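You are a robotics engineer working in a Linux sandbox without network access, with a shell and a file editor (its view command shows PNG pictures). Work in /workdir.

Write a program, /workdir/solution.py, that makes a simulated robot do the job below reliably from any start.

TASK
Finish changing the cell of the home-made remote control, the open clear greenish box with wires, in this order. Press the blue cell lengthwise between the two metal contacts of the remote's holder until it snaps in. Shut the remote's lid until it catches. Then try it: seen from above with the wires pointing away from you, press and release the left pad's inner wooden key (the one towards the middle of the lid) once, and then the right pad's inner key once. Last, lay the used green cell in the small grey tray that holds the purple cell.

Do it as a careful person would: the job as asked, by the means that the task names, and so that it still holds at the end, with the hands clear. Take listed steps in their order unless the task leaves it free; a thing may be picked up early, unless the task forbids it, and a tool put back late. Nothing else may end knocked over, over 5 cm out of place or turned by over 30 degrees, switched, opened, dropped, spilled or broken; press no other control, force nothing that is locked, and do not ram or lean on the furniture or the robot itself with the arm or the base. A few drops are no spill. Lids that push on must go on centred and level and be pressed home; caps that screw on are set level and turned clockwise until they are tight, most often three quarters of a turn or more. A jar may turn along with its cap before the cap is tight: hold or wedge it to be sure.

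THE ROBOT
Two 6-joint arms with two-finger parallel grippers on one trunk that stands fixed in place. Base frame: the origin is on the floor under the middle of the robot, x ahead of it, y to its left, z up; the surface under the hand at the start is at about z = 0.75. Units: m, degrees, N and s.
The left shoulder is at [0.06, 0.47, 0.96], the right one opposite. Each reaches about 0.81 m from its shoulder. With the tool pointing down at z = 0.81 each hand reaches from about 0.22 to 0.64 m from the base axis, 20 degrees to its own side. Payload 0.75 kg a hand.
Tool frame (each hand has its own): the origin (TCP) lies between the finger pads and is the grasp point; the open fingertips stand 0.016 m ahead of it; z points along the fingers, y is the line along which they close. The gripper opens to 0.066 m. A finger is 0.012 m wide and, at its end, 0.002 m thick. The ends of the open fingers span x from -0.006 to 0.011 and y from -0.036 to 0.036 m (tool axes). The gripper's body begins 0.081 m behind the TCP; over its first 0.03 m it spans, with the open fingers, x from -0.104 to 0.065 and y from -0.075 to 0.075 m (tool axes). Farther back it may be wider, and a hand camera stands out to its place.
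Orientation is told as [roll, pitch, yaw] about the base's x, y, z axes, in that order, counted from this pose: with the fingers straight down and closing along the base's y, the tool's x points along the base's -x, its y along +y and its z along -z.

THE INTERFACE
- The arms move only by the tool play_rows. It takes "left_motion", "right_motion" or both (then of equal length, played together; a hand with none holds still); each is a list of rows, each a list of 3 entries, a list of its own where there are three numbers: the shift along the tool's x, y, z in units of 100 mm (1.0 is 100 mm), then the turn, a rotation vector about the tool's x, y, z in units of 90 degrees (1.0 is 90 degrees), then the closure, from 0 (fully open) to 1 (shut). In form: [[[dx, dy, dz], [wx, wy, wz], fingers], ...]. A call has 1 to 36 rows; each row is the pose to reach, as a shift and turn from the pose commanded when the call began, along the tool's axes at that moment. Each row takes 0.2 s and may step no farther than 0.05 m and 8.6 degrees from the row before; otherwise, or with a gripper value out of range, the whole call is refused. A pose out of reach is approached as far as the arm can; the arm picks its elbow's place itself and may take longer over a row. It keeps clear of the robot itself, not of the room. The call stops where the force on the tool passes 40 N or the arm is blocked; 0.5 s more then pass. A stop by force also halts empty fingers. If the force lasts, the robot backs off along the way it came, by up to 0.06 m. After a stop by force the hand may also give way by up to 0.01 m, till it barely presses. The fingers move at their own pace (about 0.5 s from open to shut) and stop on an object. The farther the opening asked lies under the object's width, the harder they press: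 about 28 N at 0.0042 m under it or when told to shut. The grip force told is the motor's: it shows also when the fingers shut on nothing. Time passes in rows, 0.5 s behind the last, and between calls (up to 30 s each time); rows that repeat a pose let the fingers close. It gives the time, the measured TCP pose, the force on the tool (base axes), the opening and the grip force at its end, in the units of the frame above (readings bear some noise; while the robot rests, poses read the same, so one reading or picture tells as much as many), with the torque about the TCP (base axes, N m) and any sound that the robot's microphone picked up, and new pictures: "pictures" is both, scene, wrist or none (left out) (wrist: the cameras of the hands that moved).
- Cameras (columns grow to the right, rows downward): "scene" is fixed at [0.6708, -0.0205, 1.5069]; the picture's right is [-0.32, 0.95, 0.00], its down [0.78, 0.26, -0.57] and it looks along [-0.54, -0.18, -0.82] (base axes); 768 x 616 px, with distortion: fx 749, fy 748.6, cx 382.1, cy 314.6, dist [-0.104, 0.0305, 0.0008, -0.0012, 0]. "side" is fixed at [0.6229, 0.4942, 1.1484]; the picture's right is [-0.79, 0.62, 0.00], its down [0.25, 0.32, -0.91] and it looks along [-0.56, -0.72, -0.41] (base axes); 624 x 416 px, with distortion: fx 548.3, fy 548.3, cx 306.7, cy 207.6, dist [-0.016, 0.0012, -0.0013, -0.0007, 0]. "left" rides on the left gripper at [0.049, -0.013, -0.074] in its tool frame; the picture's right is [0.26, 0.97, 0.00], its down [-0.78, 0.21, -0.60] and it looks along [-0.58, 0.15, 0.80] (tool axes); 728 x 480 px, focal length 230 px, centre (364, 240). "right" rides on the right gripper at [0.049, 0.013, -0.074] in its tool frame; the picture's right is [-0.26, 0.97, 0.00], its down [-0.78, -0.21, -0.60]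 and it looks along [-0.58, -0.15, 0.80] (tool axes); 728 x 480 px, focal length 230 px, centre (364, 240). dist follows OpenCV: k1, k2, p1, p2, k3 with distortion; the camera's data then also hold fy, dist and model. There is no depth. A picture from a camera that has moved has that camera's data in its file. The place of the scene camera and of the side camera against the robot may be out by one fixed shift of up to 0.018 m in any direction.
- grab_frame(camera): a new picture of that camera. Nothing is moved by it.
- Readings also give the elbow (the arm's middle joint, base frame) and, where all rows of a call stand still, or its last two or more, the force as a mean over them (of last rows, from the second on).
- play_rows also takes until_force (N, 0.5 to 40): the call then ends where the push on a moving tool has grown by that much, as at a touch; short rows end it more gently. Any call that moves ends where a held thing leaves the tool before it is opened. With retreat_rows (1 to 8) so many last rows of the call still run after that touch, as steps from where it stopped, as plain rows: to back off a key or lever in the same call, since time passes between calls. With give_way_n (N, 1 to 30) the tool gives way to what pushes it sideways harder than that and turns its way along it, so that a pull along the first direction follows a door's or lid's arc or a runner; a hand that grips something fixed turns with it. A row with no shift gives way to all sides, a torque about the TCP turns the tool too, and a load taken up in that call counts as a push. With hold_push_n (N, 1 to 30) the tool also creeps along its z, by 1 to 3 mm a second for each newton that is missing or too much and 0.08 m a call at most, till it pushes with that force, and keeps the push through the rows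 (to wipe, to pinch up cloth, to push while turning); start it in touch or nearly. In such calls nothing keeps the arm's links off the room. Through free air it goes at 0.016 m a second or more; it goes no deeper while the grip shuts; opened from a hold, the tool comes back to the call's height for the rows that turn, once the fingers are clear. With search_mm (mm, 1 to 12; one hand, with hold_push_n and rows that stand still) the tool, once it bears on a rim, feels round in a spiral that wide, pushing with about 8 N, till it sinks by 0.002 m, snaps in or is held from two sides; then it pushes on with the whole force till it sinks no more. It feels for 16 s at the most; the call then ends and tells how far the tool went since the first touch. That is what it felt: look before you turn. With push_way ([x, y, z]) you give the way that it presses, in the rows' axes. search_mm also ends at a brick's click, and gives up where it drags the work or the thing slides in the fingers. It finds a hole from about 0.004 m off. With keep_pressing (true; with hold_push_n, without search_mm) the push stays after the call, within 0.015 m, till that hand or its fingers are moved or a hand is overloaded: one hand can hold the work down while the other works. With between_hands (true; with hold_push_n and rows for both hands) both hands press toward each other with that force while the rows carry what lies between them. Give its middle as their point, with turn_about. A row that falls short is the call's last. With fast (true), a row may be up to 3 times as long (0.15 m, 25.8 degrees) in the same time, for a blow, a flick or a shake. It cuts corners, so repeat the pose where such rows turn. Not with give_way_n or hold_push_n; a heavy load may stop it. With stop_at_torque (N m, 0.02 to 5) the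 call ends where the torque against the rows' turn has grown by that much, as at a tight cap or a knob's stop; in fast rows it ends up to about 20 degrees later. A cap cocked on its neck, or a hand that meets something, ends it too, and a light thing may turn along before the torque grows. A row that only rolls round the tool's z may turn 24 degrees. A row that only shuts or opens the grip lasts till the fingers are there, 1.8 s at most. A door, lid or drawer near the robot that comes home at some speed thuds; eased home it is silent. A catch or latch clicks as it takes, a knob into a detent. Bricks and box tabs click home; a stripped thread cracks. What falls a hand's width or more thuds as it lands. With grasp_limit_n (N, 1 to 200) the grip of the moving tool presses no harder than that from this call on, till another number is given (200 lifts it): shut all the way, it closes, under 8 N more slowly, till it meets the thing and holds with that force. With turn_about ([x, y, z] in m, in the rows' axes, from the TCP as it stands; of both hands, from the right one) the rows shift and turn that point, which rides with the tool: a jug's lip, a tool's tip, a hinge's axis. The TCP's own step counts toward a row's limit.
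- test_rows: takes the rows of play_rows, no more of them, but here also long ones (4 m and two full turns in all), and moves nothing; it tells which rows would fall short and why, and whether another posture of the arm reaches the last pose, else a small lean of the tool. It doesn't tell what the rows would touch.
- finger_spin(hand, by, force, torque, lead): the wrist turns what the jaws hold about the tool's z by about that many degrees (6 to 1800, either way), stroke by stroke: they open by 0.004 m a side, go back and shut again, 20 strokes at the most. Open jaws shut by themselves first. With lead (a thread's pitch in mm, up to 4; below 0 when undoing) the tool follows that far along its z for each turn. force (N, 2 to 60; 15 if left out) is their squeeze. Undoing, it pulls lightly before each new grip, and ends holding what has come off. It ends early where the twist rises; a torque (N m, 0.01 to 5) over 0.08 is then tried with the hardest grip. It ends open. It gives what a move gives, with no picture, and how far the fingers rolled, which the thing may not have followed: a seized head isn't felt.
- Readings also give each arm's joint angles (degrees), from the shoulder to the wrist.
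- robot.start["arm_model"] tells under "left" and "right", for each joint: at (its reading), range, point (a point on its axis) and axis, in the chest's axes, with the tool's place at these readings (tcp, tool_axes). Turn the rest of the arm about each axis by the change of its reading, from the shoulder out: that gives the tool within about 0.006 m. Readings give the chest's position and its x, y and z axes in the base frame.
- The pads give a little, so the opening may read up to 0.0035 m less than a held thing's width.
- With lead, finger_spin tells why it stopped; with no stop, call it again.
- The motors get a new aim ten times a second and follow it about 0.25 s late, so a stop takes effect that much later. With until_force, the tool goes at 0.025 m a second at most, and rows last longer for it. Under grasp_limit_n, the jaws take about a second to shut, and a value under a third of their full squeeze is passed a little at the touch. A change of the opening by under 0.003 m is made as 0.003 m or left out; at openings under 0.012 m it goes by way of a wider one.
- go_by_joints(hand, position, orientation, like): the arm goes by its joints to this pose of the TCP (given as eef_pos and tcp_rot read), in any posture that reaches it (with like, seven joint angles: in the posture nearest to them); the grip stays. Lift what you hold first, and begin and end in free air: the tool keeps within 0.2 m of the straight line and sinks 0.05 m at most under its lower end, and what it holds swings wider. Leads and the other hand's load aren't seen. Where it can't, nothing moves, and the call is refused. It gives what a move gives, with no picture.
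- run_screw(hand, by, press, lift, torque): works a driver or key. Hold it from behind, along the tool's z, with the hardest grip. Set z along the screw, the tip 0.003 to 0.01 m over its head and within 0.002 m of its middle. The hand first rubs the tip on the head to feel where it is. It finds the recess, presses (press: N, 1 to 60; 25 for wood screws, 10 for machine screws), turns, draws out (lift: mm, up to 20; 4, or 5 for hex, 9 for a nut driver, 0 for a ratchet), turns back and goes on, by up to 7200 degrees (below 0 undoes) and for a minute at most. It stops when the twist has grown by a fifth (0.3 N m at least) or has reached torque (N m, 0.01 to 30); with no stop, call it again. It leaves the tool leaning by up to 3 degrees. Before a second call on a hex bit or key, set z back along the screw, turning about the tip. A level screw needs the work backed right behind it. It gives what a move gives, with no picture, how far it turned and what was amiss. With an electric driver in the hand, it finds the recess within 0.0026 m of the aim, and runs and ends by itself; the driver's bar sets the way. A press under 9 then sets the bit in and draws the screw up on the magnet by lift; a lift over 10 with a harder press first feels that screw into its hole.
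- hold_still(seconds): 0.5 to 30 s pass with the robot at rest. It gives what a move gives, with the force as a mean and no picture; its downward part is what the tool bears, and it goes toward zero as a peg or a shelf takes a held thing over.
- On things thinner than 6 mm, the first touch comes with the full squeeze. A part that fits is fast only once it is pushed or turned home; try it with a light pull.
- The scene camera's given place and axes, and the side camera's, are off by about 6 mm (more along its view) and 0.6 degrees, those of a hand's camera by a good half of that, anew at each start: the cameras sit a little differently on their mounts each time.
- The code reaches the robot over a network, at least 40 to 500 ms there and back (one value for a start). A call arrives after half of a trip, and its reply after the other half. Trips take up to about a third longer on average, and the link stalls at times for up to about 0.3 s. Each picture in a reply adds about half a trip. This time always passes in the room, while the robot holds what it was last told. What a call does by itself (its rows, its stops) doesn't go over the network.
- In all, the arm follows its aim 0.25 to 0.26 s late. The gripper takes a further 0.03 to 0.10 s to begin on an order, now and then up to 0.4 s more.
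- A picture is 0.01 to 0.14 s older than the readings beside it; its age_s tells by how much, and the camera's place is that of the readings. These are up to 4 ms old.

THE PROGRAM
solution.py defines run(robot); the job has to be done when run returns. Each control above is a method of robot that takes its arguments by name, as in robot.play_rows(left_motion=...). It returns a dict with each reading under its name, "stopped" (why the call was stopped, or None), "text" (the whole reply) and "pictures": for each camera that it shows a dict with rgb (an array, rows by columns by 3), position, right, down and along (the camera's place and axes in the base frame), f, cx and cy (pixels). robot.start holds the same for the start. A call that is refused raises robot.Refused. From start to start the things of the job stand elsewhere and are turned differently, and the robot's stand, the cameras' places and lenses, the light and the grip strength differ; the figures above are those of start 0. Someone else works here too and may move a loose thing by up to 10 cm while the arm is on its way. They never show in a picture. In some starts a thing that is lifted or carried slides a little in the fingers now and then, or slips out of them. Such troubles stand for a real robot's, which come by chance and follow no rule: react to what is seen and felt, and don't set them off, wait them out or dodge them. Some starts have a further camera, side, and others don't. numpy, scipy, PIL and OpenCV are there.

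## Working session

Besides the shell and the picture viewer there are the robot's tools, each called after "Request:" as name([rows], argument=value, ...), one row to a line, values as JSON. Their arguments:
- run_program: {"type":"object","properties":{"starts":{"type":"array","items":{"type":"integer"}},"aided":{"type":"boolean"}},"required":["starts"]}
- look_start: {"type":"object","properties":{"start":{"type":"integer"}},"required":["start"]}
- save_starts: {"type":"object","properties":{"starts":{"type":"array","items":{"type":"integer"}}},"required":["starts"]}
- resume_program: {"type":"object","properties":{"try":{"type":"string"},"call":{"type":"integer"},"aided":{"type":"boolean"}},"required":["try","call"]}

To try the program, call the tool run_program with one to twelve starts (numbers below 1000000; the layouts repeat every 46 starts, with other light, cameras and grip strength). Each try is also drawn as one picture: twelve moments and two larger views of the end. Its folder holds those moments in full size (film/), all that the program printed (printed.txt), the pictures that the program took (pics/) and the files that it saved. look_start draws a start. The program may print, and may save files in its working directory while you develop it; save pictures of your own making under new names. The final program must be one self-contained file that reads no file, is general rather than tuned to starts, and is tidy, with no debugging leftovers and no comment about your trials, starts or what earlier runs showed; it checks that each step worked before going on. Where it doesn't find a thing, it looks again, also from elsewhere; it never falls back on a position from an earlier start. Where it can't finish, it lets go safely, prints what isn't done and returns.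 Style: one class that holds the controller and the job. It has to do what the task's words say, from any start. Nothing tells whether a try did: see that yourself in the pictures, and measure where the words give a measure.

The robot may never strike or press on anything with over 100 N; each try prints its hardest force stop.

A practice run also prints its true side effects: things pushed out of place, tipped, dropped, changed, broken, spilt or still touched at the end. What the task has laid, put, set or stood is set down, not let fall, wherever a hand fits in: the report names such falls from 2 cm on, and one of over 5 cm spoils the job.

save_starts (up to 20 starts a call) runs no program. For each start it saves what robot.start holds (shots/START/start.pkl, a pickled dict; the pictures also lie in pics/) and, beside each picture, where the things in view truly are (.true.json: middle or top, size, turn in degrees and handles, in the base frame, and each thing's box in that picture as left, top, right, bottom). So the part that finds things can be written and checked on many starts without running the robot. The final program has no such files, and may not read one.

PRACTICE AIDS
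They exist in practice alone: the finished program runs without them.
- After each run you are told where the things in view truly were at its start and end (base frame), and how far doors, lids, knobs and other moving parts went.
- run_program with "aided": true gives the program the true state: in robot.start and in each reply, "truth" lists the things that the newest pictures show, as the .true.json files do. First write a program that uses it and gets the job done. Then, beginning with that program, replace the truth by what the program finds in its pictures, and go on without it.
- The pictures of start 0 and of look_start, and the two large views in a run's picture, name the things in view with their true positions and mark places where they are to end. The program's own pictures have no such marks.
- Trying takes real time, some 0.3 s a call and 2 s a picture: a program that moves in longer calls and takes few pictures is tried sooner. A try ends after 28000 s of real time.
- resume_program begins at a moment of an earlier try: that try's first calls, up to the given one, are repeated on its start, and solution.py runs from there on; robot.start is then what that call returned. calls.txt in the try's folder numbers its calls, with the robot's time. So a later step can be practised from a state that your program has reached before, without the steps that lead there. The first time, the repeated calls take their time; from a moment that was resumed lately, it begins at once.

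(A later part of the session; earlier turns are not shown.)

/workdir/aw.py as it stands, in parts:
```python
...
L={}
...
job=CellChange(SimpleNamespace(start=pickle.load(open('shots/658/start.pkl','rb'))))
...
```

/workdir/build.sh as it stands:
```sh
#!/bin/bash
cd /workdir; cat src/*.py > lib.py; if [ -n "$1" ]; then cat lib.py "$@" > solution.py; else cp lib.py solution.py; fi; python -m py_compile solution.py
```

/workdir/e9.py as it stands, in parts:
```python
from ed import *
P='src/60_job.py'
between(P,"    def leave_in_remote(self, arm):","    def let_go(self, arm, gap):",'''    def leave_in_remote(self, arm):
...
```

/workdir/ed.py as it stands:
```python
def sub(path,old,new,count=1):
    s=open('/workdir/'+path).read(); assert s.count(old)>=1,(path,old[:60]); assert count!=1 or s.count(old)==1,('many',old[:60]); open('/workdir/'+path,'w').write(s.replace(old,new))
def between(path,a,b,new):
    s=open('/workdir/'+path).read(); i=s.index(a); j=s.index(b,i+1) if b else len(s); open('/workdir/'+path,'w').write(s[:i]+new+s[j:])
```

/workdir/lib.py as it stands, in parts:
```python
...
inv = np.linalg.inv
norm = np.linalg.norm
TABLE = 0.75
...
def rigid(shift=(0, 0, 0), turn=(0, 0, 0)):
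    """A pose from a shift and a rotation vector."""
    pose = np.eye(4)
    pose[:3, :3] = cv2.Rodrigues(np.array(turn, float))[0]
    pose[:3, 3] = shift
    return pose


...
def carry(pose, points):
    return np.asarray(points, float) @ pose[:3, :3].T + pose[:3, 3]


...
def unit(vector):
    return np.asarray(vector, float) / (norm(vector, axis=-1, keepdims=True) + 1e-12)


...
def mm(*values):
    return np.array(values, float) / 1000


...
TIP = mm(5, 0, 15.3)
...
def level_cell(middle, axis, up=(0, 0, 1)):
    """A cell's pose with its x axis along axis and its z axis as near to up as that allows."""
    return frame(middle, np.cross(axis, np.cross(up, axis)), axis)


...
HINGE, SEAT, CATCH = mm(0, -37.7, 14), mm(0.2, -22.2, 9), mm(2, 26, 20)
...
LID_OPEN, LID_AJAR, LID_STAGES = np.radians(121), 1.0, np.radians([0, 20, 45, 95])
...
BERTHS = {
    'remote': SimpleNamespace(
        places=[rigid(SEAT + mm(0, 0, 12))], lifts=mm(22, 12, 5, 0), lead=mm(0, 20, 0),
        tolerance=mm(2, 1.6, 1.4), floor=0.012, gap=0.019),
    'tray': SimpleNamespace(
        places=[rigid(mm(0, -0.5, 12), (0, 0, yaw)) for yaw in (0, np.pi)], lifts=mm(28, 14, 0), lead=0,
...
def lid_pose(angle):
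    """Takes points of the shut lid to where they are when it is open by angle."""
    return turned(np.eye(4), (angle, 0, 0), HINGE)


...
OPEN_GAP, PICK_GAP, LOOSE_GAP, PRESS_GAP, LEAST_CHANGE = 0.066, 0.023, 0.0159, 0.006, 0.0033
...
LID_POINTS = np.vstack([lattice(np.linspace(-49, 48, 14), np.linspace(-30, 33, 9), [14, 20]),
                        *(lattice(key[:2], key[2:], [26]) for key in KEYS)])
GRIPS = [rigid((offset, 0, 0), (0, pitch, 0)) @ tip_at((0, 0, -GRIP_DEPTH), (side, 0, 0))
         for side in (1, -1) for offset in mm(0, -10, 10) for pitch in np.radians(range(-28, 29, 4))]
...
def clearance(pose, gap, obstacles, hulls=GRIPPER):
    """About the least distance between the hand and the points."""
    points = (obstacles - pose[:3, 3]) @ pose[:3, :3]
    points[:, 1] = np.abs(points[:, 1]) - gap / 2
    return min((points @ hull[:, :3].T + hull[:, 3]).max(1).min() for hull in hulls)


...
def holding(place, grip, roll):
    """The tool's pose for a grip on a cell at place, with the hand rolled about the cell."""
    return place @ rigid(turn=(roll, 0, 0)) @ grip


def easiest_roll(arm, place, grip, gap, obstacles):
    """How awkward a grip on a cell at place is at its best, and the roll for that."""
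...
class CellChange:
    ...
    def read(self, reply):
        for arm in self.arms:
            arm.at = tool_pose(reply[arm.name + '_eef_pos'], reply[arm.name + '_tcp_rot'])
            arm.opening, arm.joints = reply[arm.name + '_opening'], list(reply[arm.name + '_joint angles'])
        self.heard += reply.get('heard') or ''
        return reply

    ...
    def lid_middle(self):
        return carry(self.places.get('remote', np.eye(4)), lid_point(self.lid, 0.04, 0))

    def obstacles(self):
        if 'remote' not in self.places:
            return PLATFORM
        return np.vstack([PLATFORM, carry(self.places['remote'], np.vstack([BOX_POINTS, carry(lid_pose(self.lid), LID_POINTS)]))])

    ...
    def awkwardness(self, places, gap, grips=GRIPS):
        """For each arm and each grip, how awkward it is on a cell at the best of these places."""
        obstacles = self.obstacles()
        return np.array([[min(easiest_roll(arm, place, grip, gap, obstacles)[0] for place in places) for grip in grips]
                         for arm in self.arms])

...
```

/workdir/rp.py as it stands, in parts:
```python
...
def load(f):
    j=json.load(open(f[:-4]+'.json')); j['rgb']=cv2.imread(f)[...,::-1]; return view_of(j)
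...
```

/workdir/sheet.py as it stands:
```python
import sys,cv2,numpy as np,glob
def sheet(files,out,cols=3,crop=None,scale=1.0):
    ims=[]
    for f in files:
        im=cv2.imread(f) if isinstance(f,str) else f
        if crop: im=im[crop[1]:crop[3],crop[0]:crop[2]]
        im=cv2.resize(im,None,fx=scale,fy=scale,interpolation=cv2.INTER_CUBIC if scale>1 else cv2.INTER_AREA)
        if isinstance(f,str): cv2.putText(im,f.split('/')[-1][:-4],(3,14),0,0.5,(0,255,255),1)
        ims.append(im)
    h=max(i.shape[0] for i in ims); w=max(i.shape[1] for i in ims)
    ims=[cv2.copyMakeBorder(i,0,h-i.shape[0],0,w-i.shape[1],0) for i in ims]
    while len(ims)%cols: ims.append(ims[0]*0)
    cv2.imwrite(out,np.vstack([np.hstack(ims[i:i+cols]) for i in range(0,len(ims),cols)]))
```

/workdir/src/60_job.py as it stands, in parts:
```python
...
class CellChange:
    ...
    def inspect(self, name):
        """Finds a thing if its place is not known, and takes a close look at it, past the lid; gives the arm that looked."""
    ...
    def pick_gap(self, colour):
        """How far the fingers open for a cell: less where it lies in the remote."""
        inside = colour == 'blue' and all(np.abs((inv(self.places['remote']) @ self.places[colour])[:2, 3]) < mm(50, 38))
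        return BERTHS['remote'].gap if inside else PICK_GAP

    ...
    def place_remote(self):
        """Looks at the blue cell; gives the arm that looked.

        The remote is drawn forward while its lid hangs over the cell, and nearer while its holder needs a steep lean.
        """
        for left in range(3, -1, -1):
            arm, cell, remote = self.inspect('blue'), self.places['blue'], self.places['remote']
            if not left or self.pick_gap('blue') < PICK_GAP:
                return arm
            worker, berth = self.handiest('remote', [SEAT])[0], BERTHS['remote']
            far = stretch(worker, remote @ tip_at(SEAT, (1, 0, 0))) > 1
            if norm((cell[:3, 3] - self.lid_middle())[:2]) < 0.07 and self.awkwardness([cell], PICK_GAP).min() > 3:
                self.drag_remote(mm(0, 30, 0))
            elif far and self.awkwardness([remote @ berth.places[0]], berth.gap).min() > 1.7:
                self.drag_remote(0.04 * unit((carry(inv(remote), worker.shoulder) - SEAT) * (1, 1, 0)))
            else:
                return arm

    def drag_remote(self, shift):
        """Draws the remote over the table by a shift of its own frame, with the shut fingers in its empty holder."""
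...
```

```bash
cd /workdir; cat src/50_plan.py; cat pp.py; ls runs/090_start680/pics | grep png | head -50; head -60 runs/090_start680/calls.txt
```

```text
# ---------------------------------------------------------------- room for the hand, and ways to hold a cell

def lattice(xs, ys, zs):
    return np.stack(np.meshgrid(xs, ys, zs), -1).reshape(-1, 3) / 1000


OPEN_GAP, PICK_GAP, LOOSE_GAP, PRESS_GAP, LEAST_CHANGE = 0.066, 0.023, 0.0159, 0.006, 0.0033
HOVER, CARRY_HEIGHT, GRIP_DEPTH = 0.105, 0.038, 0.0042
IN_SIGHT = mm(30, 0, 58)  # a point of the tool's frame that its camera sees well
GRIPPER = [ConvexHull(corners).equations for corners in (
    *(mm(*hull) for hull in FINGER_HULLS), box_corners(-104, 65, -15, 64, -140, -81), box_corners(25, 75, -15, 27, -95, -55))]
BODY = np.vstack([box_corners(-104, 65, -75, 75, -111, -81), box_corners(25, 75, -37, 37, -95, -55)])
CARRIED = ConvexHull(box_corners(-30, 40, -15, 1, 4, 20)).equations
PLATFORM = lattice([200], np.arange(-400, 401, 12), [800, 830])
BOX_POINTS = np.vstack([lattice(np.linspace(-49, 48, 14), [-3, 9, 21, 33], [15]), lattice([-49, 48], [-37, -29, -21, -12], [14])])
LID_POINTS = np.vstack([lattice(np.linspace(-49, 48, 14), np.linspace(-30, 33, 9), [14, 20]),
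                        *(lattice(key[:2], key[2:], [26]) for key in KEYS)])
GRIPS = [rigid((offset, 0, 0), (0, pitch, 0)) @ tip_at((0, 0, -GRIP_DEPTH), (side, 0, 0))
         for side in (1, -1) for offset in mm(0, -10, 10) for pitch in np.radians(range(-28, 29, 4))]
ROLLS = np.radians(range(-30, 31, 5))


def clearance(pose, gap, obstacles, hulls=GRIPPER):
    """About the least distance between the hand and the points."""
    points = (obstacles - pose[:3, 3]) @ pose[:3, :3]
    points[:, 1] = np.abs(points[:, 1]) - gap / 2
    return min((points @ hull[:, :3].T + hull[:, 3]).max(1).min() for hull in hulls)


def overreach(arm, pose):
    return (max(0, stretch(arm, pose) - 0.95) / 0.014) ** 2


def strain(arm, pose):
    """Nothing for a pose well within the arm's range, and about one where it nears the end of its length or roll."""
    return overreach(arm, pose) + (max(0, abs(joints_of(arm, pose)[5]) - 2.5) / 0.15) ** 2


def holding(place, grip, roll):
    """The tool's pose for a grip on a cell at place, with the hand rolled about the cell."""
    return place @ rigid(turn=(roll, 0, 0)) @ grip


def easiest_roll(arm, place, grip, gap, obstacles):
    """How awkward a grip on a cell at place is at its best, and the roll for that."""
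    best = (np.inf, 0.0)
    for roll in sorted(ROLLS, key=abs):
        pose = holding(place, grip, roll)
        cost = (roll / 0.3) ** 2 + (grip[0, 2] / 0.4) ** 2 + (carry(grip, TIP)[0] / 0.012) ** 2
        cost += strain(arm, pose) if cost < best[0] else 0
        cost += (max(0, 0.009 - clearance(pose, gap, obstacles)) / 0.005) ** 2 if cost < best[0] else 0
        best = min(best, (cost, roll))
    return best


def fingertips(pose, gap):
    return carry(pose, np.vstack([finger_points(FINGER_HULLS[0][:4], gap, side) for side in (1, -1)]))


def lowest_tip(pose, gap):
    """The lowest corner of the fingertips, or the middle of several that are about as low."""
    corners = fingertips(pose, gap)
    weights = np.exp((corners[:, 2].min() - corners[:, 2]) / 0.001)
    return weights @ corners / weights.sum()


def braced(key, brace, side, height, lean):
    """The tool's pose in the remote with one finger on the lid at key + brace and the other that high over the lid at key.

    The hand leans about the line through both fingertips.
    """
    line = unit((0, 0, height) - brace)
    pose = rigid(turn=lean * line) @ frame((0, 0, 0), line[2] * line - (0, 0, 1), np.cross(brace, (0, 0, side)))
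    return rigid(key + 1.04 * brace - lowest_tip(pose, norm(brace))) @ pose


def rocking(arm, place, key, brace, side):
    """Braced poses that lower the free finger onto the key. The hand leans away from the shoulder as far as its reach
    needs, and more at first, so that the shoulder never has to rise."""
    outward = np.sign(np.cross(place[:3, :3] @ brace, arm.shoulder - place[:3, 3])[2])
    poses, lean, shoulder = [], 0.21, np.inf
    for height in np.linspace(0.0015, 0.0085, 7):
        for lean in np.arange(lean, 0.85, 0.004):
            pose = braced(key, brace, side, height, outward * lean)
            if stretch(arm, place @ pose) < PRESS_STRETCH and joints_of(arm, place @ pose)[1] < shoulder - 0.001:
                break
        poses, shoulder = [pose] + poses, joints_of(arm, place @ pose)[1]
    return poses


def easiest_rocking(arm, place, key):
    """The fingers' gap and the poses in the remote that press a key with little lean and well clear of the other keys."""
    tops = [lattice(np.linspace(*top[:2], 6), np.linspace(*top[2:], 6), [26]) for top in KEYS]
    others = np.vstack(sorted(tops, key=lambda top: norm(top.mean(0) - key))[1:])

    def cost(option):
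        gap, poses = option
        first, last = place @ poses[0], place @ poses[-1]
        near = max(0, 0.006 - min(clearance(pose, gap, others) for pose in poses[:5]))
        low = max(0, TABLE + 0.04 - carry(first, BODY)[:, 2].min())
        turn = abs(joints_of(arm, first)[5] - joints_of(arm, arm.at)[5])
        awkward = (norm(first[:2, 2]) / 0.4) ** 2 + strain(arm, first) + strain(arm, last) + 0.05 * turn
        return awkward + (near / 0.003) ** 2 + (low / 0.015) ** 2

    braces = np.array(BRACES) * (-np.sign(key[0]), 1, 1)
    return min(((norm(brace), rocking(arm, place, key, brace, side)) for brace in braces for side in (1, -1)), key=cost)


def over_rails(hand, gap):
    """How far a hand (remote's frame) may still sink before its fingers meet the holder's rails."""
    return fingertips(hand, gap)[:, 2].min() - TIP_FLOOR


def detours(start, end, centre):
    """Ways from start to end, all as complex numbers, that keep at a distance from centre."""
    start, end = start - centre, end - centre
    turn = np.angle(end / start)
    for sweep in (turn, turn - np.sign(turn) * 2 * np.pi):
        for radius in (0.1, 0.13):
            first, last = (np.arccos(min(1, radius / abs(point))) for point in (start, end))
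            angles = np.arange(max(first, 0.45), abs(sweep) - last, 0.45)
            arc = np.minimum(radius, abs(start) * (1 + 0.6 * angles)) * np.exp(1j * (np.angle(start) + np.sign(sweep) * angles))
            yield centre + np.r_[start, arc, end]


def route(arm, goal, gap, obstacles, lid):
    """Goals that lead to goal clear of the obstacles: straight, round the point lid or, last of all, over it."""
    straight = way_between(arm, arm.at, goal, 0.003)
    ways = [[]] + [[rigid((0, 0, lift)) @ straight[int(share * len(straight))] for share in (0.1, 0.9)] for lift in (0.04, 0.09)]
    for spots in detours(*(complex(*point[:2]) for point in (arm.at[:3, 3], goal[:3, 3], lid))):
        lengths = np.cumsum(np.abs(np.diff(spots)))
        poses = [straight[int(length / (lengths[-1] + 1e-6) * len(straight))] for length in lengths[:-1]]
        ways.append([rigid((spot.real - pose[0, 3], spot.imag - pose[1, 3], 0)) @ pose for spot, pose in zip(spots[1:], poses)])

    def cost(goals):
        poses = np.array(way_through(arm, arm.at, goals, 0.012))
        room = np.array([clearance(pose, gap, obstacles, GRIPPER + [CARRIED] * bool(arm.held)) for pose in poses])
        climb = poses[:, 2, 3].max() - max(arm.at[2, 3], goal[2, 3])
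        tight = (np.maximum(0, 0.022 - room) / 0.01) ** 2 + (np.maximum(0, 0.004 - room) / 0.002) ** 2
        lean = norm(poses[:, :2, 2], axis=1).max()
        return tight.sum() + 0.06 * len(poses) + (lean / 0.35) ** 4 + climb * (400 if arm.held else 40)

    return min(([leaned(arm, pose) for pose in way] + [goal] for way in ways), key=cost)


import sys,glob,cv2,numpy as np
from sheet import sheet
d=sys.argv[1]; fs=[f for f in sorted(glob.glob(f'runs/{d}/pics/*.png')) if int(sys.argv[2])<=int(f.split('/')[-1].split('_')[0])<=int(sys.argv[3])]
T=[]
for f in fs[::int(sys.argv[4]) if len(sys.argv)>4 else 1]:
    im=cv2.imread(f); im=im[20:340,170:570] if im.shape[1]==728 else cv2.resize(im,(400,320))
    im=cv2.resize(np.clip((im/255.)**0.75*255,0,255).astype(np.uint8),(300,240),interpolation=cv2.INTER_AREA)
    cv2.putText(im,f.split('/')[-1][:-4],(3,14),0,.5,(0,255,255),1); T.append(im)
sheet(T,'v/a.png',5)
000_left.png
000_right.png
000_scene.png
000_side.png
004_left.png
007_left.png
013_right.png
015_right.png
018_scene.png
020_right.png
023_scene.png
025_right.png
027_right.png
030_right.png
032_right.png
034_right.png
038_right.png
040_right.png
045_right.png
047_right.png
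050_right.png
052_right.png
054_right.png
057_right.png
059_right.png
061_right.png
064_right.png
066_right.png
069_right.png
071_right.png
074_right.png
077_right.png
082_right.png
084_right.png
087_right.png
089_right.png
091_right.png
096_right.png
098_right.png
101_right.png
103_right.png
114_right.png
119_right.png
121_right.png
123_right.png
127_right.png
129_right.png
131_right.png
134_right.png
138_right.png
1 0.8 s go_by_joints
2 3.6 s play_rows
3 4.7 s play_rows
4 4.8 s grab_frame
5 6.2 s play_rows
6 6.2 s grab_frame
7 9.6 s play_rows
8 10.3 s go_by_joints
9 13.3 s play_rows
10 14.5 s play_rows
11 14.5 s grab_frame
12 15.9 s play_rows
13 16.0 s grab_frame
14 19.3 s play_rows
15 19.4 s grab_frame
16 23.9 s play_rows
17 24.0 s grab_frame
18 27.7 s play_rows
19 27.7 s grab_frame
20 31.1 s play_rows
21 31.1 s grab_frame
22 32.5 s play_rows
23 32.5 s grab_frame
24 35.5 s play_rows
25 35.6 s grab_frame
26 38.0 s play_rows
27 38.1 s grab_frame
28 39.7 s play_rows
29 39.8 s grab_frame
30 41.8 s play_rows
31 42.6 s go_by_joints
32 42.6 s grab_frame
33 44.6 s play_rows
34 44.7 s grab_frame
35 46.1 s play_rows
36 48.3 s play_rows
37 49.6 s play_rows
38 49.7 s grab_frame
39 52.0 s play_rows
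40 52.0 s grab_frame
41 54.0 s play_rows
42 54.1 s grab_frame
43 56.3 s play_rows
44 56.4 s grab_frame
45 57.6 s play_rows
46 57.7 s grab_frame
47 60.0 s play_rows
48 60.0 s grab_frame
49 62.5 s play_rows
50 62.5 s grab_frame
51 64.9 s play_rows
52 65.0 s grab_frame
53 67.2 s play_rows
54 67.3 s grab_frame
55 70.0 s play_rows
56 70.0 s grab_frame
57 72.8 s play_rows
58 72.8 s grab_frame
59 75.7 s play_rows
60 75.8 s grab_frame
```

```bash
cd /workdir; python pp.py 090_start680 18 57; cat hs.sh dg.sh; cat dbg.py | head -120; cat x1.py
```

```text
for d in runs/$1_*; do echo "== $d"; grep -E "drag_remote|plan |HELD|SETBACK|measured|push|pull_lead|!!.*force|TAP" $d/log.txt | sed -E 's/^ +//; s/total [0-9.]+ here [0-9.]+ //; s/ t=[0-9/]+//' | tr '\n' '|' | sed -E 's/HELD//g; s/ lean / L/g; s/plan (left|right) side -?1.0 off 0 pitch 0 roll 0/P/g; s/measured/M/g; s/TAP \[2, 0\][^|]*/T/g' | cut -c1-${2:-1200}; echo; done
python lg.py $1 "${2:-HELD|FREE|TAP|measured|push (12|17|22|27) |SETBACK|END|LEADS|!!.*force|Error}" | sed -E 's/stopped in row [0-9]* \([a-z]* hand\): the force on the tool passed its limit at ([0-9]+) N[^;]*/F\1 /g; s/RuntimeError//g; s/measured ([0-9.]+) \[ ?/M\1[/g; s/HELD//g; s/ lean / L/g' | cut -c1-${3:-1300}


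import pickle,sys,time,traceback,os
np.set_printoptions(precision=1,suppress=True,linewidth=200)
class Dbg(CellChange):
    def __init__(self,robot):
        self.pics=[]; self.calls=[]; self.truth={}; self.f=open('log.txt','w'); self.stack=[]; self.t=0; self.t0=time.time(); self.moving='blue'
        super().__init__(robot); self.note(robot.start)
    @property
    def tag(self): return self.stack[-1] if self.stack else ''
    def say(self,*a): print(*a,file=self.f,flush=True)
    def note(self,reply):
        for t in reply.get('truth') or []:
            n=t['name']
            if n=='lithium cell':
                c=np.array(t['centre']); known={k:norm(c-self.truth[k]['centre']) for k in ('blue','green','purple') if k in self.truth}
                n=next((k for k,d in known.items() if d<0.003),None)
                if n is None and 'purple' not in self.truth and t['tilt']>5 and c[1]>0.03 and abs(t['yaw']+89)<3 and c[2]<0.765: n='purple'
                if n is None: n='blue' if ('blue' not in self.truth and t['yaw']==-90) else 'green' if 'green' not in self.truth else self.moving
            if 'centre' in t: self.truth[n]=t
    def read(self,reply):
        super().read(reply); self.t=reply['t']
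        self.calls.append(dict(tag=self.tag,t=reply['t'],arms={a.name:(a.at,getattr(a,'aim',None),a.opening) for a in self.arms},r={k:v for k,v in reply.items() if k not in('pictures','truth','arm_model')}))
        extra=[k for k in reply if not k.startswith(('left_','right_','chest','arm_model')) and k not in('t','stopped','text','pictures','truth') and 'joints allow' not in k and 'stops so far' not in k]
        if reply.get('stopped') or extra: self.say('  !!',reply['t'],reply.get('stopped'),{k:reply[k] for k in extra})
        return reply
    def grab(self,camera):
        reply=self.robot.grab_frame(camera=camera); self.note(reply); v=view_of(reply['pictures'][camera])
        if reply.get('heard'): self.say('  !! heard at grab',reply['heard'])
        v.cam=camera; v.tag=self.tag; v.truth=dict(self.truth); v.n=len(self.pics); v.found={}; v.lid=self.lid; v.loaded=self.loaded; v.known={k:p for k,p in self.places.items() if k not in self.missing}; v.t=self.t
        for a in self.arms:
            if a.name==camera: v.mount=a.mount; v.opening=a.opening; v.held=a.held and dict(vars(a.held))
        self.pics.append(v)
        if len(self.pics)>3: self.pack(len(self.pics)-4)
        return v
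    def pack(self,n):
        v=self.pics[n]
        if v.rgb.ndim==3: self.pics[n]=SimpleNamespace(**{**vars(v),'rgb':cv2.imencode('.png',v.rgb.astype(np.uint8))[1],'free':cv2.imencode('.png',v.free.astype(np.uint8))[1]})
    def follow(self,arm,goals,*a,**k):
        super().follow(arm,goals,*a,**k); g=goals[-1]; e=(arm.at[:3,3]-g[:3,3])*1e3
        if norm(e)>3 or VERBOSE or self.tag in('insert',): self.say('     move',arm.name,self.t,len(goals),'err',e,'str %.3f'%stretch(arm,g),'lean %.0f'%np.degrees(np.arccos(-g[2,2])))
    def true_of(self,name):
        t=self.truth.get({'remote':'remote control','tray':'cell tray'}.get(name,name))
        if t is None: return None
        return rigid(t['centre'] if name in HUES else [*t['centre'][:2],t['foot_top_z'][0]],[0,0,np.radians(t['yaw'])])
    def find(self,view,name):
        known=None if name in self.missing else self.places[name]; t0=time.time(); del SCORES[:]; ok=super().find(view,name); o=f'   {view.n} {view.cam} {name} {SCORES[:1]+SCORES[1:][-1:]} {time.time()-t0:.1f}s'
        if not ok: self.say(o,'NOT FOUND'); return ok
        P=view.found[name]=self.places[name]; T=self.true_of(name)
        if known is not None: o+=f' d{(P[:3,3]-known[:3,3])*1e3}'
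        else: o+=f' at{P[:3,3]*1e3}'
        if T is not None and (known is None or norm(P[:3,3]-T[:3,3])>.025): o+=f' vs true{(P[:3,3]-T[:3,3])*1e3}'
        if hasattr(view,'tool'):
            o+=f' tip{carry(inv(P)@view.tool,TIP)*1e3}'
            h=next(a.held for a in self.arms if a.name==view.cam)
            if h and name not in HUES:
                C=inv(P)@view.tool@h.cell; o+=f' cell{C[:3,3]*1e3} {C[1:3,0]*57.3}'
                if T is not None and h.colour in self.truth: o+=f" true{carry(inv(T),self.truth[h.colour]['centre'])*1e3}"
        if name=='remote' and T is not None and 'remote control lid' in self.truth: o+=f" lid {self.truth['remote control lid']['now']:.0f} rc {np.round(T[:2,3]*1e3).astype(int)} {self.truth['remote control']['yaw']:.0f}"
        self.say(o); return ok
    def check_grip(self,arm,view):
        self.moving=arm.held.colour; del SCORES[:]; super().check_grip(arm,view); c=view.inhand=arm.held.cell
        if VERBOSE or len(SCORES)>1 or self.tag=='pick': self.say('     held',view.n,SCORES,arm.opening,(c[:3,3]-TIP)*1e3,'%.1f'%(c[2,0]*57.3),'taken',(arm.held.taken[:3,3]-TIP)*1e3,'%.1f'%(arm.held.taken[2,0]*57.3))
    def cell_in(self,arm,colour,name):
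        C=super().cell_in(arm,colour,name); T=self.true_of(name)
        self.say('   cell_in',C[:3,3]*1e3,C[:3,0]*57.3,*(('true',carry(inv(T),self.truth[colour]['centre'])*1e3,self.truth[colour]['tilt']) if T is not None and colour in self.truth else ())); return C
    def measure_cell(self,arm):
        C=super().measure_cell(arm); self.say('   measured',SCORES[-1],C[:3,3]*1e3,C[:3,0]*57.3); return C
    def push(self,arm,contact,force,shove=0):
        h=super().push(arm,contact,force,shove); self.say('   push',force,repr(h),shove,'lean %.0f'%np.degrees(np.arccos(-contact[2,2]))); return h
    def rock(self,arm,poses,force):
        e=len(self.heard); n=len(self.calls); super().rock(arm,poses,force); c=[(c['r'].get('heard') or '').count('click') for c in self.calls[n:]]
        r=self.calls[n]; self.say('   TAP',c,'lean %.0f'%np.degrees(np.arccos(-poses[0][2,2])),'F%.0f'%norm(r['r'][arm.name+'_force']),'gap%.0f'%(arm.opening*1e3))
    def pick(self,colour,costs):
        i,k=np.unravel_index(costs.argmin(),costs.shape); g=GRIPS[k]; self.moving=colour
        c,r=easiest_roll(self.arms[i],self.places[colour],g,PICK_GAP,self.obstacles())
        self.say('   plan',HANDS[i],'total %.1f here %.1f'%(costs.min(),c),'side',np.sign(g[0,0]),'off %.0f pitch %.0f roll %.0f'%(carry(g,TIP)[0]*1e3,g[0,2]*57.3,r*57.3))
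        return super().pick(colour,costs)
    def attempt(self,step):
        def logged():
            try: return step()
            except Exception as e:
                self.say('SETBACK',self.t,repr(e))
                if not isinstance(e,RuntimeError): self.say(traceback.format_exc())
                raise
        return super().attempt(logged)
    def save(self):
        for n in range(len(self.pics)): self.pack(n)
        pickle.dump(dict(pics=self.pics,calls=self.calls,arms=self.arms),open('log.pkl','wb'))
VERBOSE=False
SCORES=[]
def _spy(f):
    def g(*a,**k):
        r=f(*a,**k); SCORES.append(round(float(r[1]),2)); return r
    return g
align,search,fit_cell=_spy(align),_spy(search),_spy(fit_cell)
def _wrap(name):
    inner=getattr(Dbg,name)
    def method(self,*a,**k):
        self.stack.append(name); self.say(' '*(len(self.stack)-1)+name,*[x if isinstance(x,(str,int,float)) else x.name for x in a if isinstance(x,(str,int,float,SimpleNamespace))],'t=%.0f/%.0f'%(self.t,time.time()-self.t0))
        try: return inner(self,*a,**k)
        finally: self.stack.pop()
    setattr(Dbg,name,method)
for _n in 'pull_lead place_remote drag_remote calibrate survey inspect find_plus_end pick lower insert let_go leave_in_remote set_down press_cell raise_lid swing_lid press_lid try_key recover'.split(): _wrap(_n)
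_gl=groove_lead
def groove_lead(view,cell):
    r=_gl(view,cell); J.say('     groove',view.n,'axis',cell[:2,0],'%.2f'%r); return r
def run(robot):
    global J
    J=Dbg(robot)
    try: main(J) if 'main' in globals() else J.run()
    finally: J.say('END',J.t,round(time.time()-J.t0),len(J.pics)); J.save()
_sc=Dbg.shift_cell
def shift_cell(self,arm,grip,slide,height,turn):
    c=_sc(self,arm,grip,slide,height,turn); T=self.true_of('remote'); tr=carry(inv(T),self.truth['blue']['centre'])*1e3 if T is not None and 'blue' in self.truth else np.zeros(3)
    self.say('   HELD%+.1f'%(slide*1e3),'%.1f,%.1f,%.1f'%tuple((c[:3,3]-(0,SEAT[1],0))*1e3),'%.0fd'%(c[2,0]*57.3),'tip%.0f'%(1e3*fingertips(inv(self.places['remote'])@arm.at,arm.opening)[:,2].min()),'T%.1f,%.0f'%(tr[0],tr[2])); return c
Dbg.shift_cell=shift_cell
_lo=leads_over
def leads_over(*a):
    r=_lo(*a)
    if len(r): J.say('   LEADS',len(r),r.min(0)[:2]*1e3,r.max(0)[:2]*1e3)
    return r
_cf=Dbg.comes_free
def comes_free(self,arm):
    p=self.places['remote']; r=_cf(self,arm); self.say('   FREE',r,'%.1f'%(1e3*(carry(inv(p)@self.places['remote'],SEAT)[2]-SEAT[2]))); return r
Dbg.comes_free=comes_free
```

View /workdir/v/a.png

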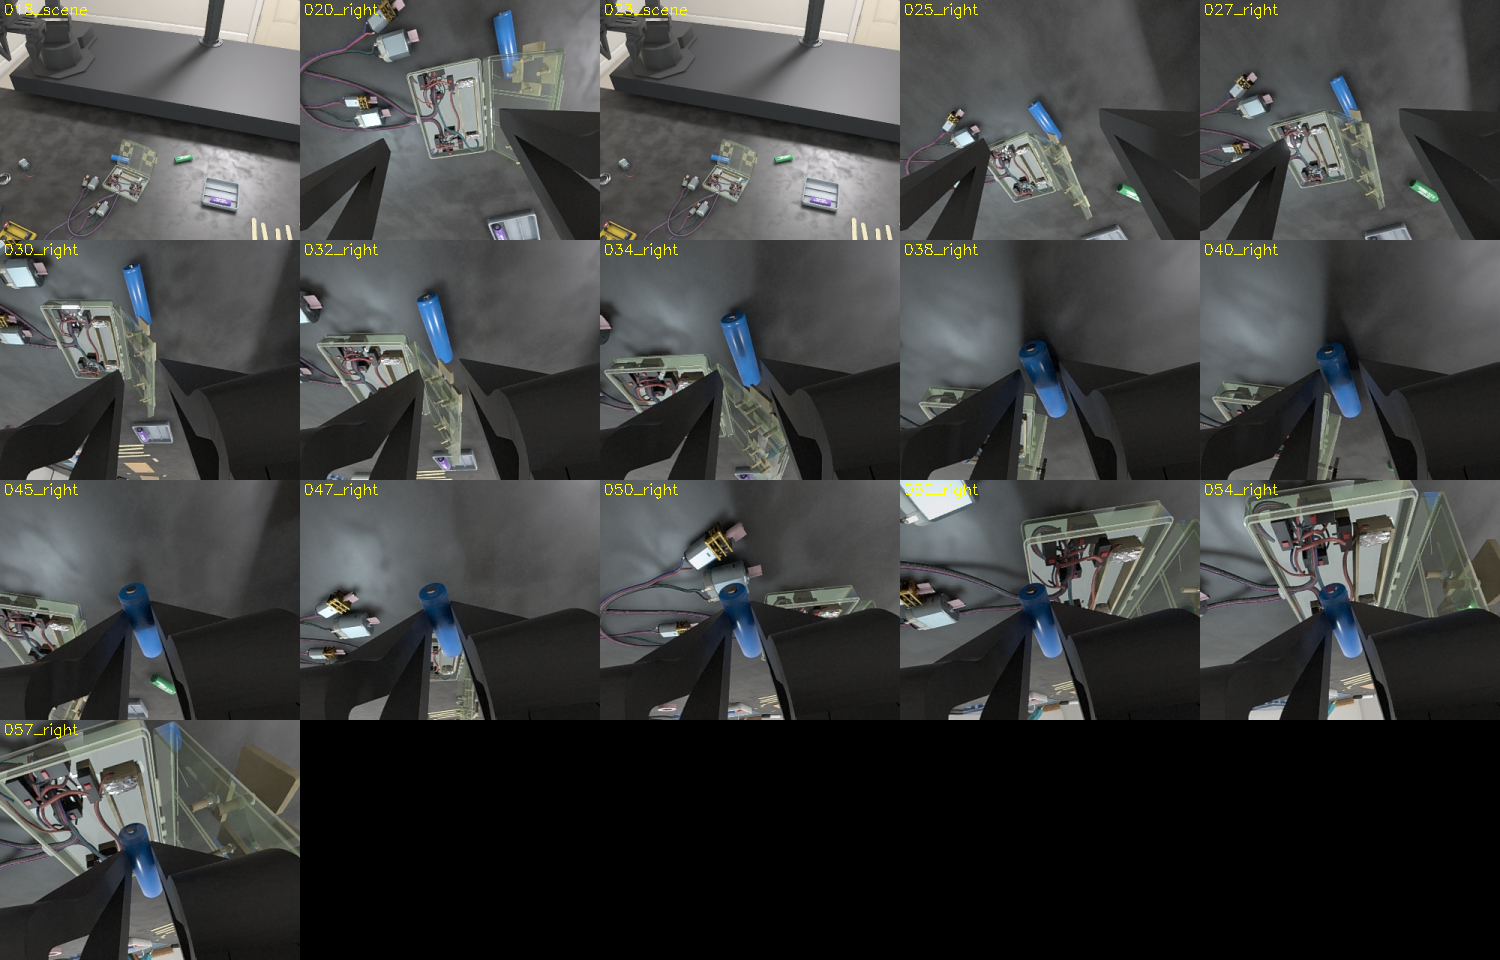

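```bash
cd /workdir; cat aw.py; cat src/25_fingers.py | head -30; grep -n "KEYS\|LID_SHADOW\|LID_OPEN\|HINGE" src/3*.py | head; ls shots | tr '\n' ' '
```

```text
import glob,json,pickle,re
from lib import *
np.set_printoptions(precision=1,suppress=True,linewidth=200)
L={}
for k in range(40):
    for f in glob.glob(f'shots/{k}/pics/*.true.json'):
        J=json.load(open(f)); J=J if isinstance(J,list) else J.get('things',J)
        for t in J:
            if t['name']=='remote control': L[k]=(*t['centre'][:2],t['yaw'])
L.update({40:(.508,.126,-102),41:(.4,-.012,175),42:(.387,-.102,15),43:(.356,-.015,59),44:(.387,-.03,138),45:(.52,.083,-174)})
job=CellChange(SimpleNamespace(start=pickle.load(open('shots/658/start.pkl','rb'))))
def best(P):
    job.places['remote']=P; b=P@BERTHS['remote'].places[0]
    c=job.awkwardness([b],0.019); i,g=np.unravel_index(c.argmin(),c.shape); arm=job.arms[i]
    roll=easiest_roll(arm,b,GRIPS[g],0.019,job.obstacles())[1]
    return c.min(),arm,np.degrees(np.arcsin(GRIPS[g][0,2])),np.degrees(roll),stretch(arm,holding(b,GRIPS[g],roll))
if __name__=='__main__':
  R=[]
  for k,(x,y,yaw) in sorted(L.items()):
    P=rigid((x,y,TABLE),(0,0,np.radians(yaw))); c,arm,p,r,s=best(P)
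    if c<0.4: continue
    way=unit((arm.shoulder-carry(P,SEAT))*(1,1,0))
    o=f'{k:2d} ({x:.3f},{y:.3f},{yaw:4.0f}) {arm.name:5s} way{100*P[:3,:3].T@way} cost {c:.1f} p{p:.0f} r{r:.0f} s{s:.3f}'
    for d in (0.04,):
        c2,a2,p2,r2,s2=best(rigid(d*way)@P); o+=f' | {c2:.1f} p{p2:.0f} r{r2:.0f} s{s2:.3f}'
    R.append((c,o))
  print(job.arms[0].shoulder); print('\n'.join(o for c,o in sorted(R)))
# ---------------------------------------------------------------- fingers (tool frame in mm, y counted from the opening)

TIP = mm(5, 0, 15.3)
FINGER_HULLS = (
    [(0, 0, 15.3), (10, 0, 15.3), (10, 2, 15.3), (0, 2, 15.3), (-25, 6, -53), (22, 5, -30), (19, 20, -26), (-14, 20, -26)],
    [(x, y, z) for y in (5, 25.5) for x, z in ((22, -33), (28, -42), (31, -50), (30, -58), (26, -72), (-25, -55), (-25, -72))])
FINGER_EDGES = (((0, 0, 15.3), (-24.7, 6.8, -52.5), 1, np.linspace(0.04, 0.85, 16)),
                ((10, 0.85, 15.3), (17.5, 17.7, -22.5), -1, np.linspace(0.03, 0.42, 10)),
                ((10, 0.2, 15.3), (0, 0, 15.3), 1, np.linspace(0.25, 0.75, 4)))


def finger_points(points, opening, side):
    return (np.array(points) / 1000 + [0, opening / 2, 0]) * [1, side, 1]


def mask_out(view, pixels):
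    outline = cv2.convexHull(np.rint(pixels).astype(np.int32))
    cv2.fillConvexPoly(view.free, outline, 0)
    cv2.polylines(view.free, [outline], True, 0, 5)


def mask_fingers(view, mount, opening):
    for side in (1, -1):
        for hull in FINGER_HULLS:
            mask_out(view, project(view, carry(mount, finger_points(hull, opening, side))))


def fit_mount(views, openings, mount):
    """The tool's pose in its camera's frame, from the outlines of the dark fingers on a bright ground."""
    near = np.sign(inv(mount)[1, 3])
src/38_models.py:2:KEYS = ((-24, -13.4, -4.2, 14), (17.4, 27, -2.1, 15), (-40.7, -23.3, 13.8, 24.7), (26.8, 43.7, 15.4, 25.2),
src/38_models.py:4:LID_PARTS = parts_of([(*key, 24, 24.6, KEY, None) for key in KEYS], [
src/38_models.py:20:HINGE, SEAT, CATCH = mm(0, -37.7, 14), mm(0.2, -22.2, 9), mm(2, 26, 20)
src/38_models.py:21:INNER_KEYS = {'left': mm(-18.2, 5, 20), 'right': mm(21.7, 6.5, 20)}
src/38_models.py:24:LID_OPEN, LID_AJAR, LID_STAGES = np.radians(121), 1.0, np.radians([0, 20, 45, 95])
src/38_models.py:25:LID_DEPTH, LID_THICKNESS, LID_SHADOW = mm(70.7, 6, 98)
src/38_models.py:76:    return turned(np.eye(4), (angle, 0, 0), HINGE)
src/38_models.py:81:    return carry(lid_pose(angle), HINGE + (CATCH[0], radius, out))
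0 1 10 11 12 13 14 15 16 17 18 19 193 2 20 21 22 23 24 25 26 27 28 29 3 30 31 32 33 34 35 36 37 38 39 4 49 5 52 6 63 658 7 71 8 9 
```

```bash
cd /workdir; cat > aw2.py <<'E'
from aw import *
B={}
for k in range(40):
    for f in glob.glob(f'shots/{k}/pics/*.true.json'):
        J=json.load(open(f)); J=J if isinstance(J,list) else J.get('things',J)
        for t in J:
            if t['name']=='cell tray' and 'centre' in t: B[k]=(round(t['centre'][0]-0.04,3),round(t['centre'][1]-0.27,3))
B.update({40:(.35,-.12),41:(.35,-.12),42:(.3,-.17),43:(.3,-.12),44:(.3,-.17),45:(.35,-.12)})
def plan(P,C):
    job.places['remote']=P; job.places['blue']=C
    here=job.awkwardness([C],PICK_GAP); there=job.awkwardness([P@p for p in BERTHS['remote'].places],0.019)
    c=here+there; i,g=np.unravel_index(c.argmin(),c.shape); arm=job.arms[i]; ob=job.obstacles()
    cost,roll=easiest_roll(arm,C,GRIPS[g],PICK_GAP,ob); pose=holding(C,GRIPS[g],roll)
    lid=carry(P@lid_pose(LID_OPEN),LID_POINTS)
    cl=[1e3*min(clearance(holding(C,rigid((0,0,l))@GRIPS[g],roll),gap,lid) for l in ls) for gap,ls in ((PICK_GAP,[0]),(0.014,[0]),(PICK_GAP,np.arange(0,0.06,0.005)))]
    return f'here.min {here.min():.1f} chosen {cost:.1f} side {np.sign(GRIPS[g][0,0]):+.0f} off {carry(GRIPS[g],TIP)[0]*1e3:.0f} p{np.degrees(np.arcsin(GRIPS[g][0,2])):.0f} r{np.degrees(roll):.0f} lidclear {np.round(cl)}'
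if __name__=='__main__':
  for k,(x,y,yaw) in sorted(L.items()):
    if k not in B: print(k,'?'); continue
    P=rigid((x,y,TABLE),(0,0,np.radians(yaw))); job.places['remote']=P
    for sg in (-1,1):
      C=level_cell((*B[k],0.757),(0,sg,0))
      d=norm((C[:3,3]-job.lid_middle())[:2])
      if d<0.11: print(k,sg,'d %.0f'%(d*1e3),'in remote',carry(inv(P),C[:3,3])[:2]*1e3,plan(P,C))
E
python aw2.py
```

```text
0 -1 d 96 in remote [  83. -109.] here.min 0.0 chosen 0.0 side +1 off 0 p0 r0 lidclear [12. 12. 12.]
0 1 d 96 in remote [  83. -109.] here.min 0.0 chosen 0.0 side -1 off 0 p0 r0 lidclear [12. 12. 12.]
8 -1 d 83 in remote [ -33.3 -133.8] here.min 0.0 chosen 0.0 side +1 off 0 p0 r0 lidclear [13. 13. 13.]
8 1 d 83 in remote [ -33.3 -133.8] here.min 0.0 chosen 0.0 side -1 off 0 p0 r0 lidclear [13. 13. 13.]
9 ?
12 -1 d 35 in remote [ 12.2 -91.8] here.min 7.7 chosen 7.9 side +1 off 1 p12 r-5 lidclear [-5. -7. -6.]
12 1 d 35 in remote [ 12.2 -91.8] here.min 7.7 chosen 7.9 side -1 off -1 p-12 r5 lidclear [-5. -7. -6.]
13 -1 d 88 in remote [-86.2 -55.6] here.min 0.5 chosen 0.5 side +1 off 0 p4 r10 lidclear [7. 9. 7.]
13 1 d 88 in remote [-86.2 -55.6] here.min 0.5 chosen 0.5 side -1 off -0 p-4 r-10 lidclear [7. 9. 7.]
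18 ?
20 ?
23 ?
24 ?
26 -1 d 67 in remote [ 55.6 -97.7] here.min 0.9 chosen 0.9 side -1 off -1 p-20 r0 lidclear [7. 7. 5.]
26 1 d 67 in remote [ 55.6 -97.7] here.min 0.9 chosen 0.9 side +1 off 1 p20 r0 lidclear [7. 7. 5.]
28 ?
35 ?
36 -1 d 49 in remote [ 50.8 -62.4] here.min 1.9 chosen 2.0 side -1 off 9 p-16 r0 lidclear [4. 5. 4.]
36 1 d 49 in remote [ 50.8 -62.4] here.min 1.9 chosen 2.0 side +1 off -9 p16 r0 lidclear [4. 5. 4.]
37 -1 d 81 in remote [  22.7 -136.8] here.min 0.0 chosen 0.0 side +1 off 0 p0 r0 lidclear [10. 10. 10.]
37 1 d 81 in remote [  22.7 -136.8] here.min 0.0 chosen 0.0 side -1 off 0 p0 r0 lidclear [10. 10. 10.]
38 ?
42 -1 d 105 in remote [-101.6  -43.2] here.min 0.0 chosen 0.0 side -1 off 0 p0 r0 lidclear [17. 20. 17.]
42 1 d 105 in remote [-101.6  -43.2] here.min 0.0 chosen 0.0 side -1 off 0 p0 r0 lidclear [17. 21. 17.]
```

```bash
cd /workdir; python - <<'E'
import re
s=open('aw2.py').read()
s=s.replace("""if t['name']=='cell tray' and 'centre' in t: B[k]=(round(t['centre'][0]-0.04,3),round(t['centre'][1]-0.27,3))""",
"""c=t.get('centre') or t.get('top') or t.get('top_centre')
            if t['name']=='cell tray' and c: B[k]=(round(c[0]-0.04,3),round(c[1]-0.27,3))
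            if t['name']=='lithium cell' and t['yaw']==-90 and c[1]<0: B[k]=tuple(c[:2])""")
s=s[:s.index("if __name__")]+'''if __name__=='__main__':
  for k,(x,y,yaw) in sorted(L.items()):
    if k not in B: print(k,'?'); continue
    P=rigid((x,y,TABLE),(0,0,np.radians(yaw))); C=level_cell((*B[k],0.757),(0,1,0))
    for n in range(3):
      job.places['remote']=P; d=norm((C[:3,3]-job.lid_middle())[:2])
      if d>0.11: break
      print(k if not n else '   ->','d %.0f'%(d*1e3),'in remote',carry(inv(P),C[:3,3])[:2]*1e3,plan(P,C))
      if job.awkwardness([C],PICK_GAP).min()<0.3: break
      P=P@rigid(0.03*unit((HINGE-carry(inv(P),C[:3,3]))*(1,1,0)))
'''
open('aw2.py','w').write(s)
E
python aw2.py
```

```text
0 d 96 in remote [  83. -109.] here.min 0.0 chosen 0.0 side -1 off 0 p0 r0 lidclear [12. 12. 12.]
8 d 83 in remote [ -33.3 -133.8] here.min 0.0 chosen 0.0 side -1 off 0 p0 r0 lidclear [13. 13. 13.]
12 d 35 in remote [ 12.2 -91.8] here.min 7.7 chosen 7.9 side -1 off -1 p-12 r5 lidclear [-5. -7. -6.]
   -> d 65 in remote [  18.8 -121. ] here.min 0.1 chosen 0.1 side -1 off 0 p0 r-5 lidclear [ 9. 13.  9.]
13 d 88 in remote [-86.2 -55.6] here.min 0.5 chosen 0.5 side -1 off -0 p-4 r-10 lidclear [7. 9. 7.]
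18 d 105 in remote [86.2  5. ] here.min 0.0 chosen 0.0 side -1 off 0 p0 r0 lidclear [24. 24. 24.]
26 d 67 in remote [ 55.6 -97.7] here.min 0.9 chosen 0.9 side +1 off 1 p20 r0 lidclear [7. 7. 5.]
   -> d 96 in remote [  76.  -119.7] here.min 0.0 chosen 0.1 side -1 off 0 p0 r0 lidclear [8. 8. 8.]
36 d 49 in remote [ 50.8 -62.4] here.min 1.9 chosen 2.0 side +1 off -9 p16 r0 lidclear [4. 5. 4.]
   -> d 78 in remote [ 77.8 -75.6] here.min 0.1 chosen 0.1 side -1 off 1 p8 r0 lidclear [9. 8. 9.]
37 d 81 in remote [  22.7 -136.8] here.min 0.0 chosen 0.0 side -1 off 0 p0 r0 lidclear [10. 10. 10.]
38 d 21 in remote [ -8.7 -76.5] here.min 8.2 chosen 8.2 side -1 off 0 p0 r5 lidclear [-5. -6. -5.]
   -> d 51 in remote [ -15.3 -105.8] here.min 1.4 chosen 1.4 side -1 off 0 p0 r-20 lidclear [ 9. 12.  8.]
   -> d 80 in remote [ -21.8 -135.1] here.min 0.0 chosen 0.0 side +1 off 0 p0 r0 lidclear [15. 19. 15.]
42 d 105 in remote [-101.6  -43.2] here.min 0.0 chosen 0.0 side -1 off 0 p0 r0 lidclear [17. 21. 17.]
```

```bash
cd /workdir; python - <<'E'
from ed import sub
sub('src/60_job.py','''        The remote is drawn forward while its lid hangs over the cell, and nearer while its holder needs a steep lean.
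        """
        for left in range(3, -1, -1):
            arm, cell, remote = self.inspect('blue'), self.places['blue'], self.places['remote']
            if not left or self.pick_gap('blue') < PICK_GAP:
''','''        The remote is drawn away from the cell while its lid is in the way, and nearer while its holder needs a steep lean.
        """
        for allowed in (0.6, 1.7, 3, None):
            arm, cell, remote = self.inspect('blue'), self.places['blue'], self.places['remote']
            if not allowed or self.pick_gap('blue') < PICK_GAP:
''')
sub('src/60_job.py','''            if norm((cell[:3, 3] - self.lid_middle())[:2]) < 0.07 and self.awkwardness([cell], PICK_GAP).min() > 3:
                self.drag_remote(mm(0, 30, 0))
''','''            if norm((cell[:3, 3] - self.lid_middle())[:2]) < 0.075 and self.awkwardness([cell], PICK_GAP).min() > allowed:
                self.drag_remote(0.035 * unit((HINGE - carry(inv(remote), cell[:3, 3])) * (1, 1, 0)))
''')
E
./build.sh dbg.py x1.py
```

```text
(no output)
```

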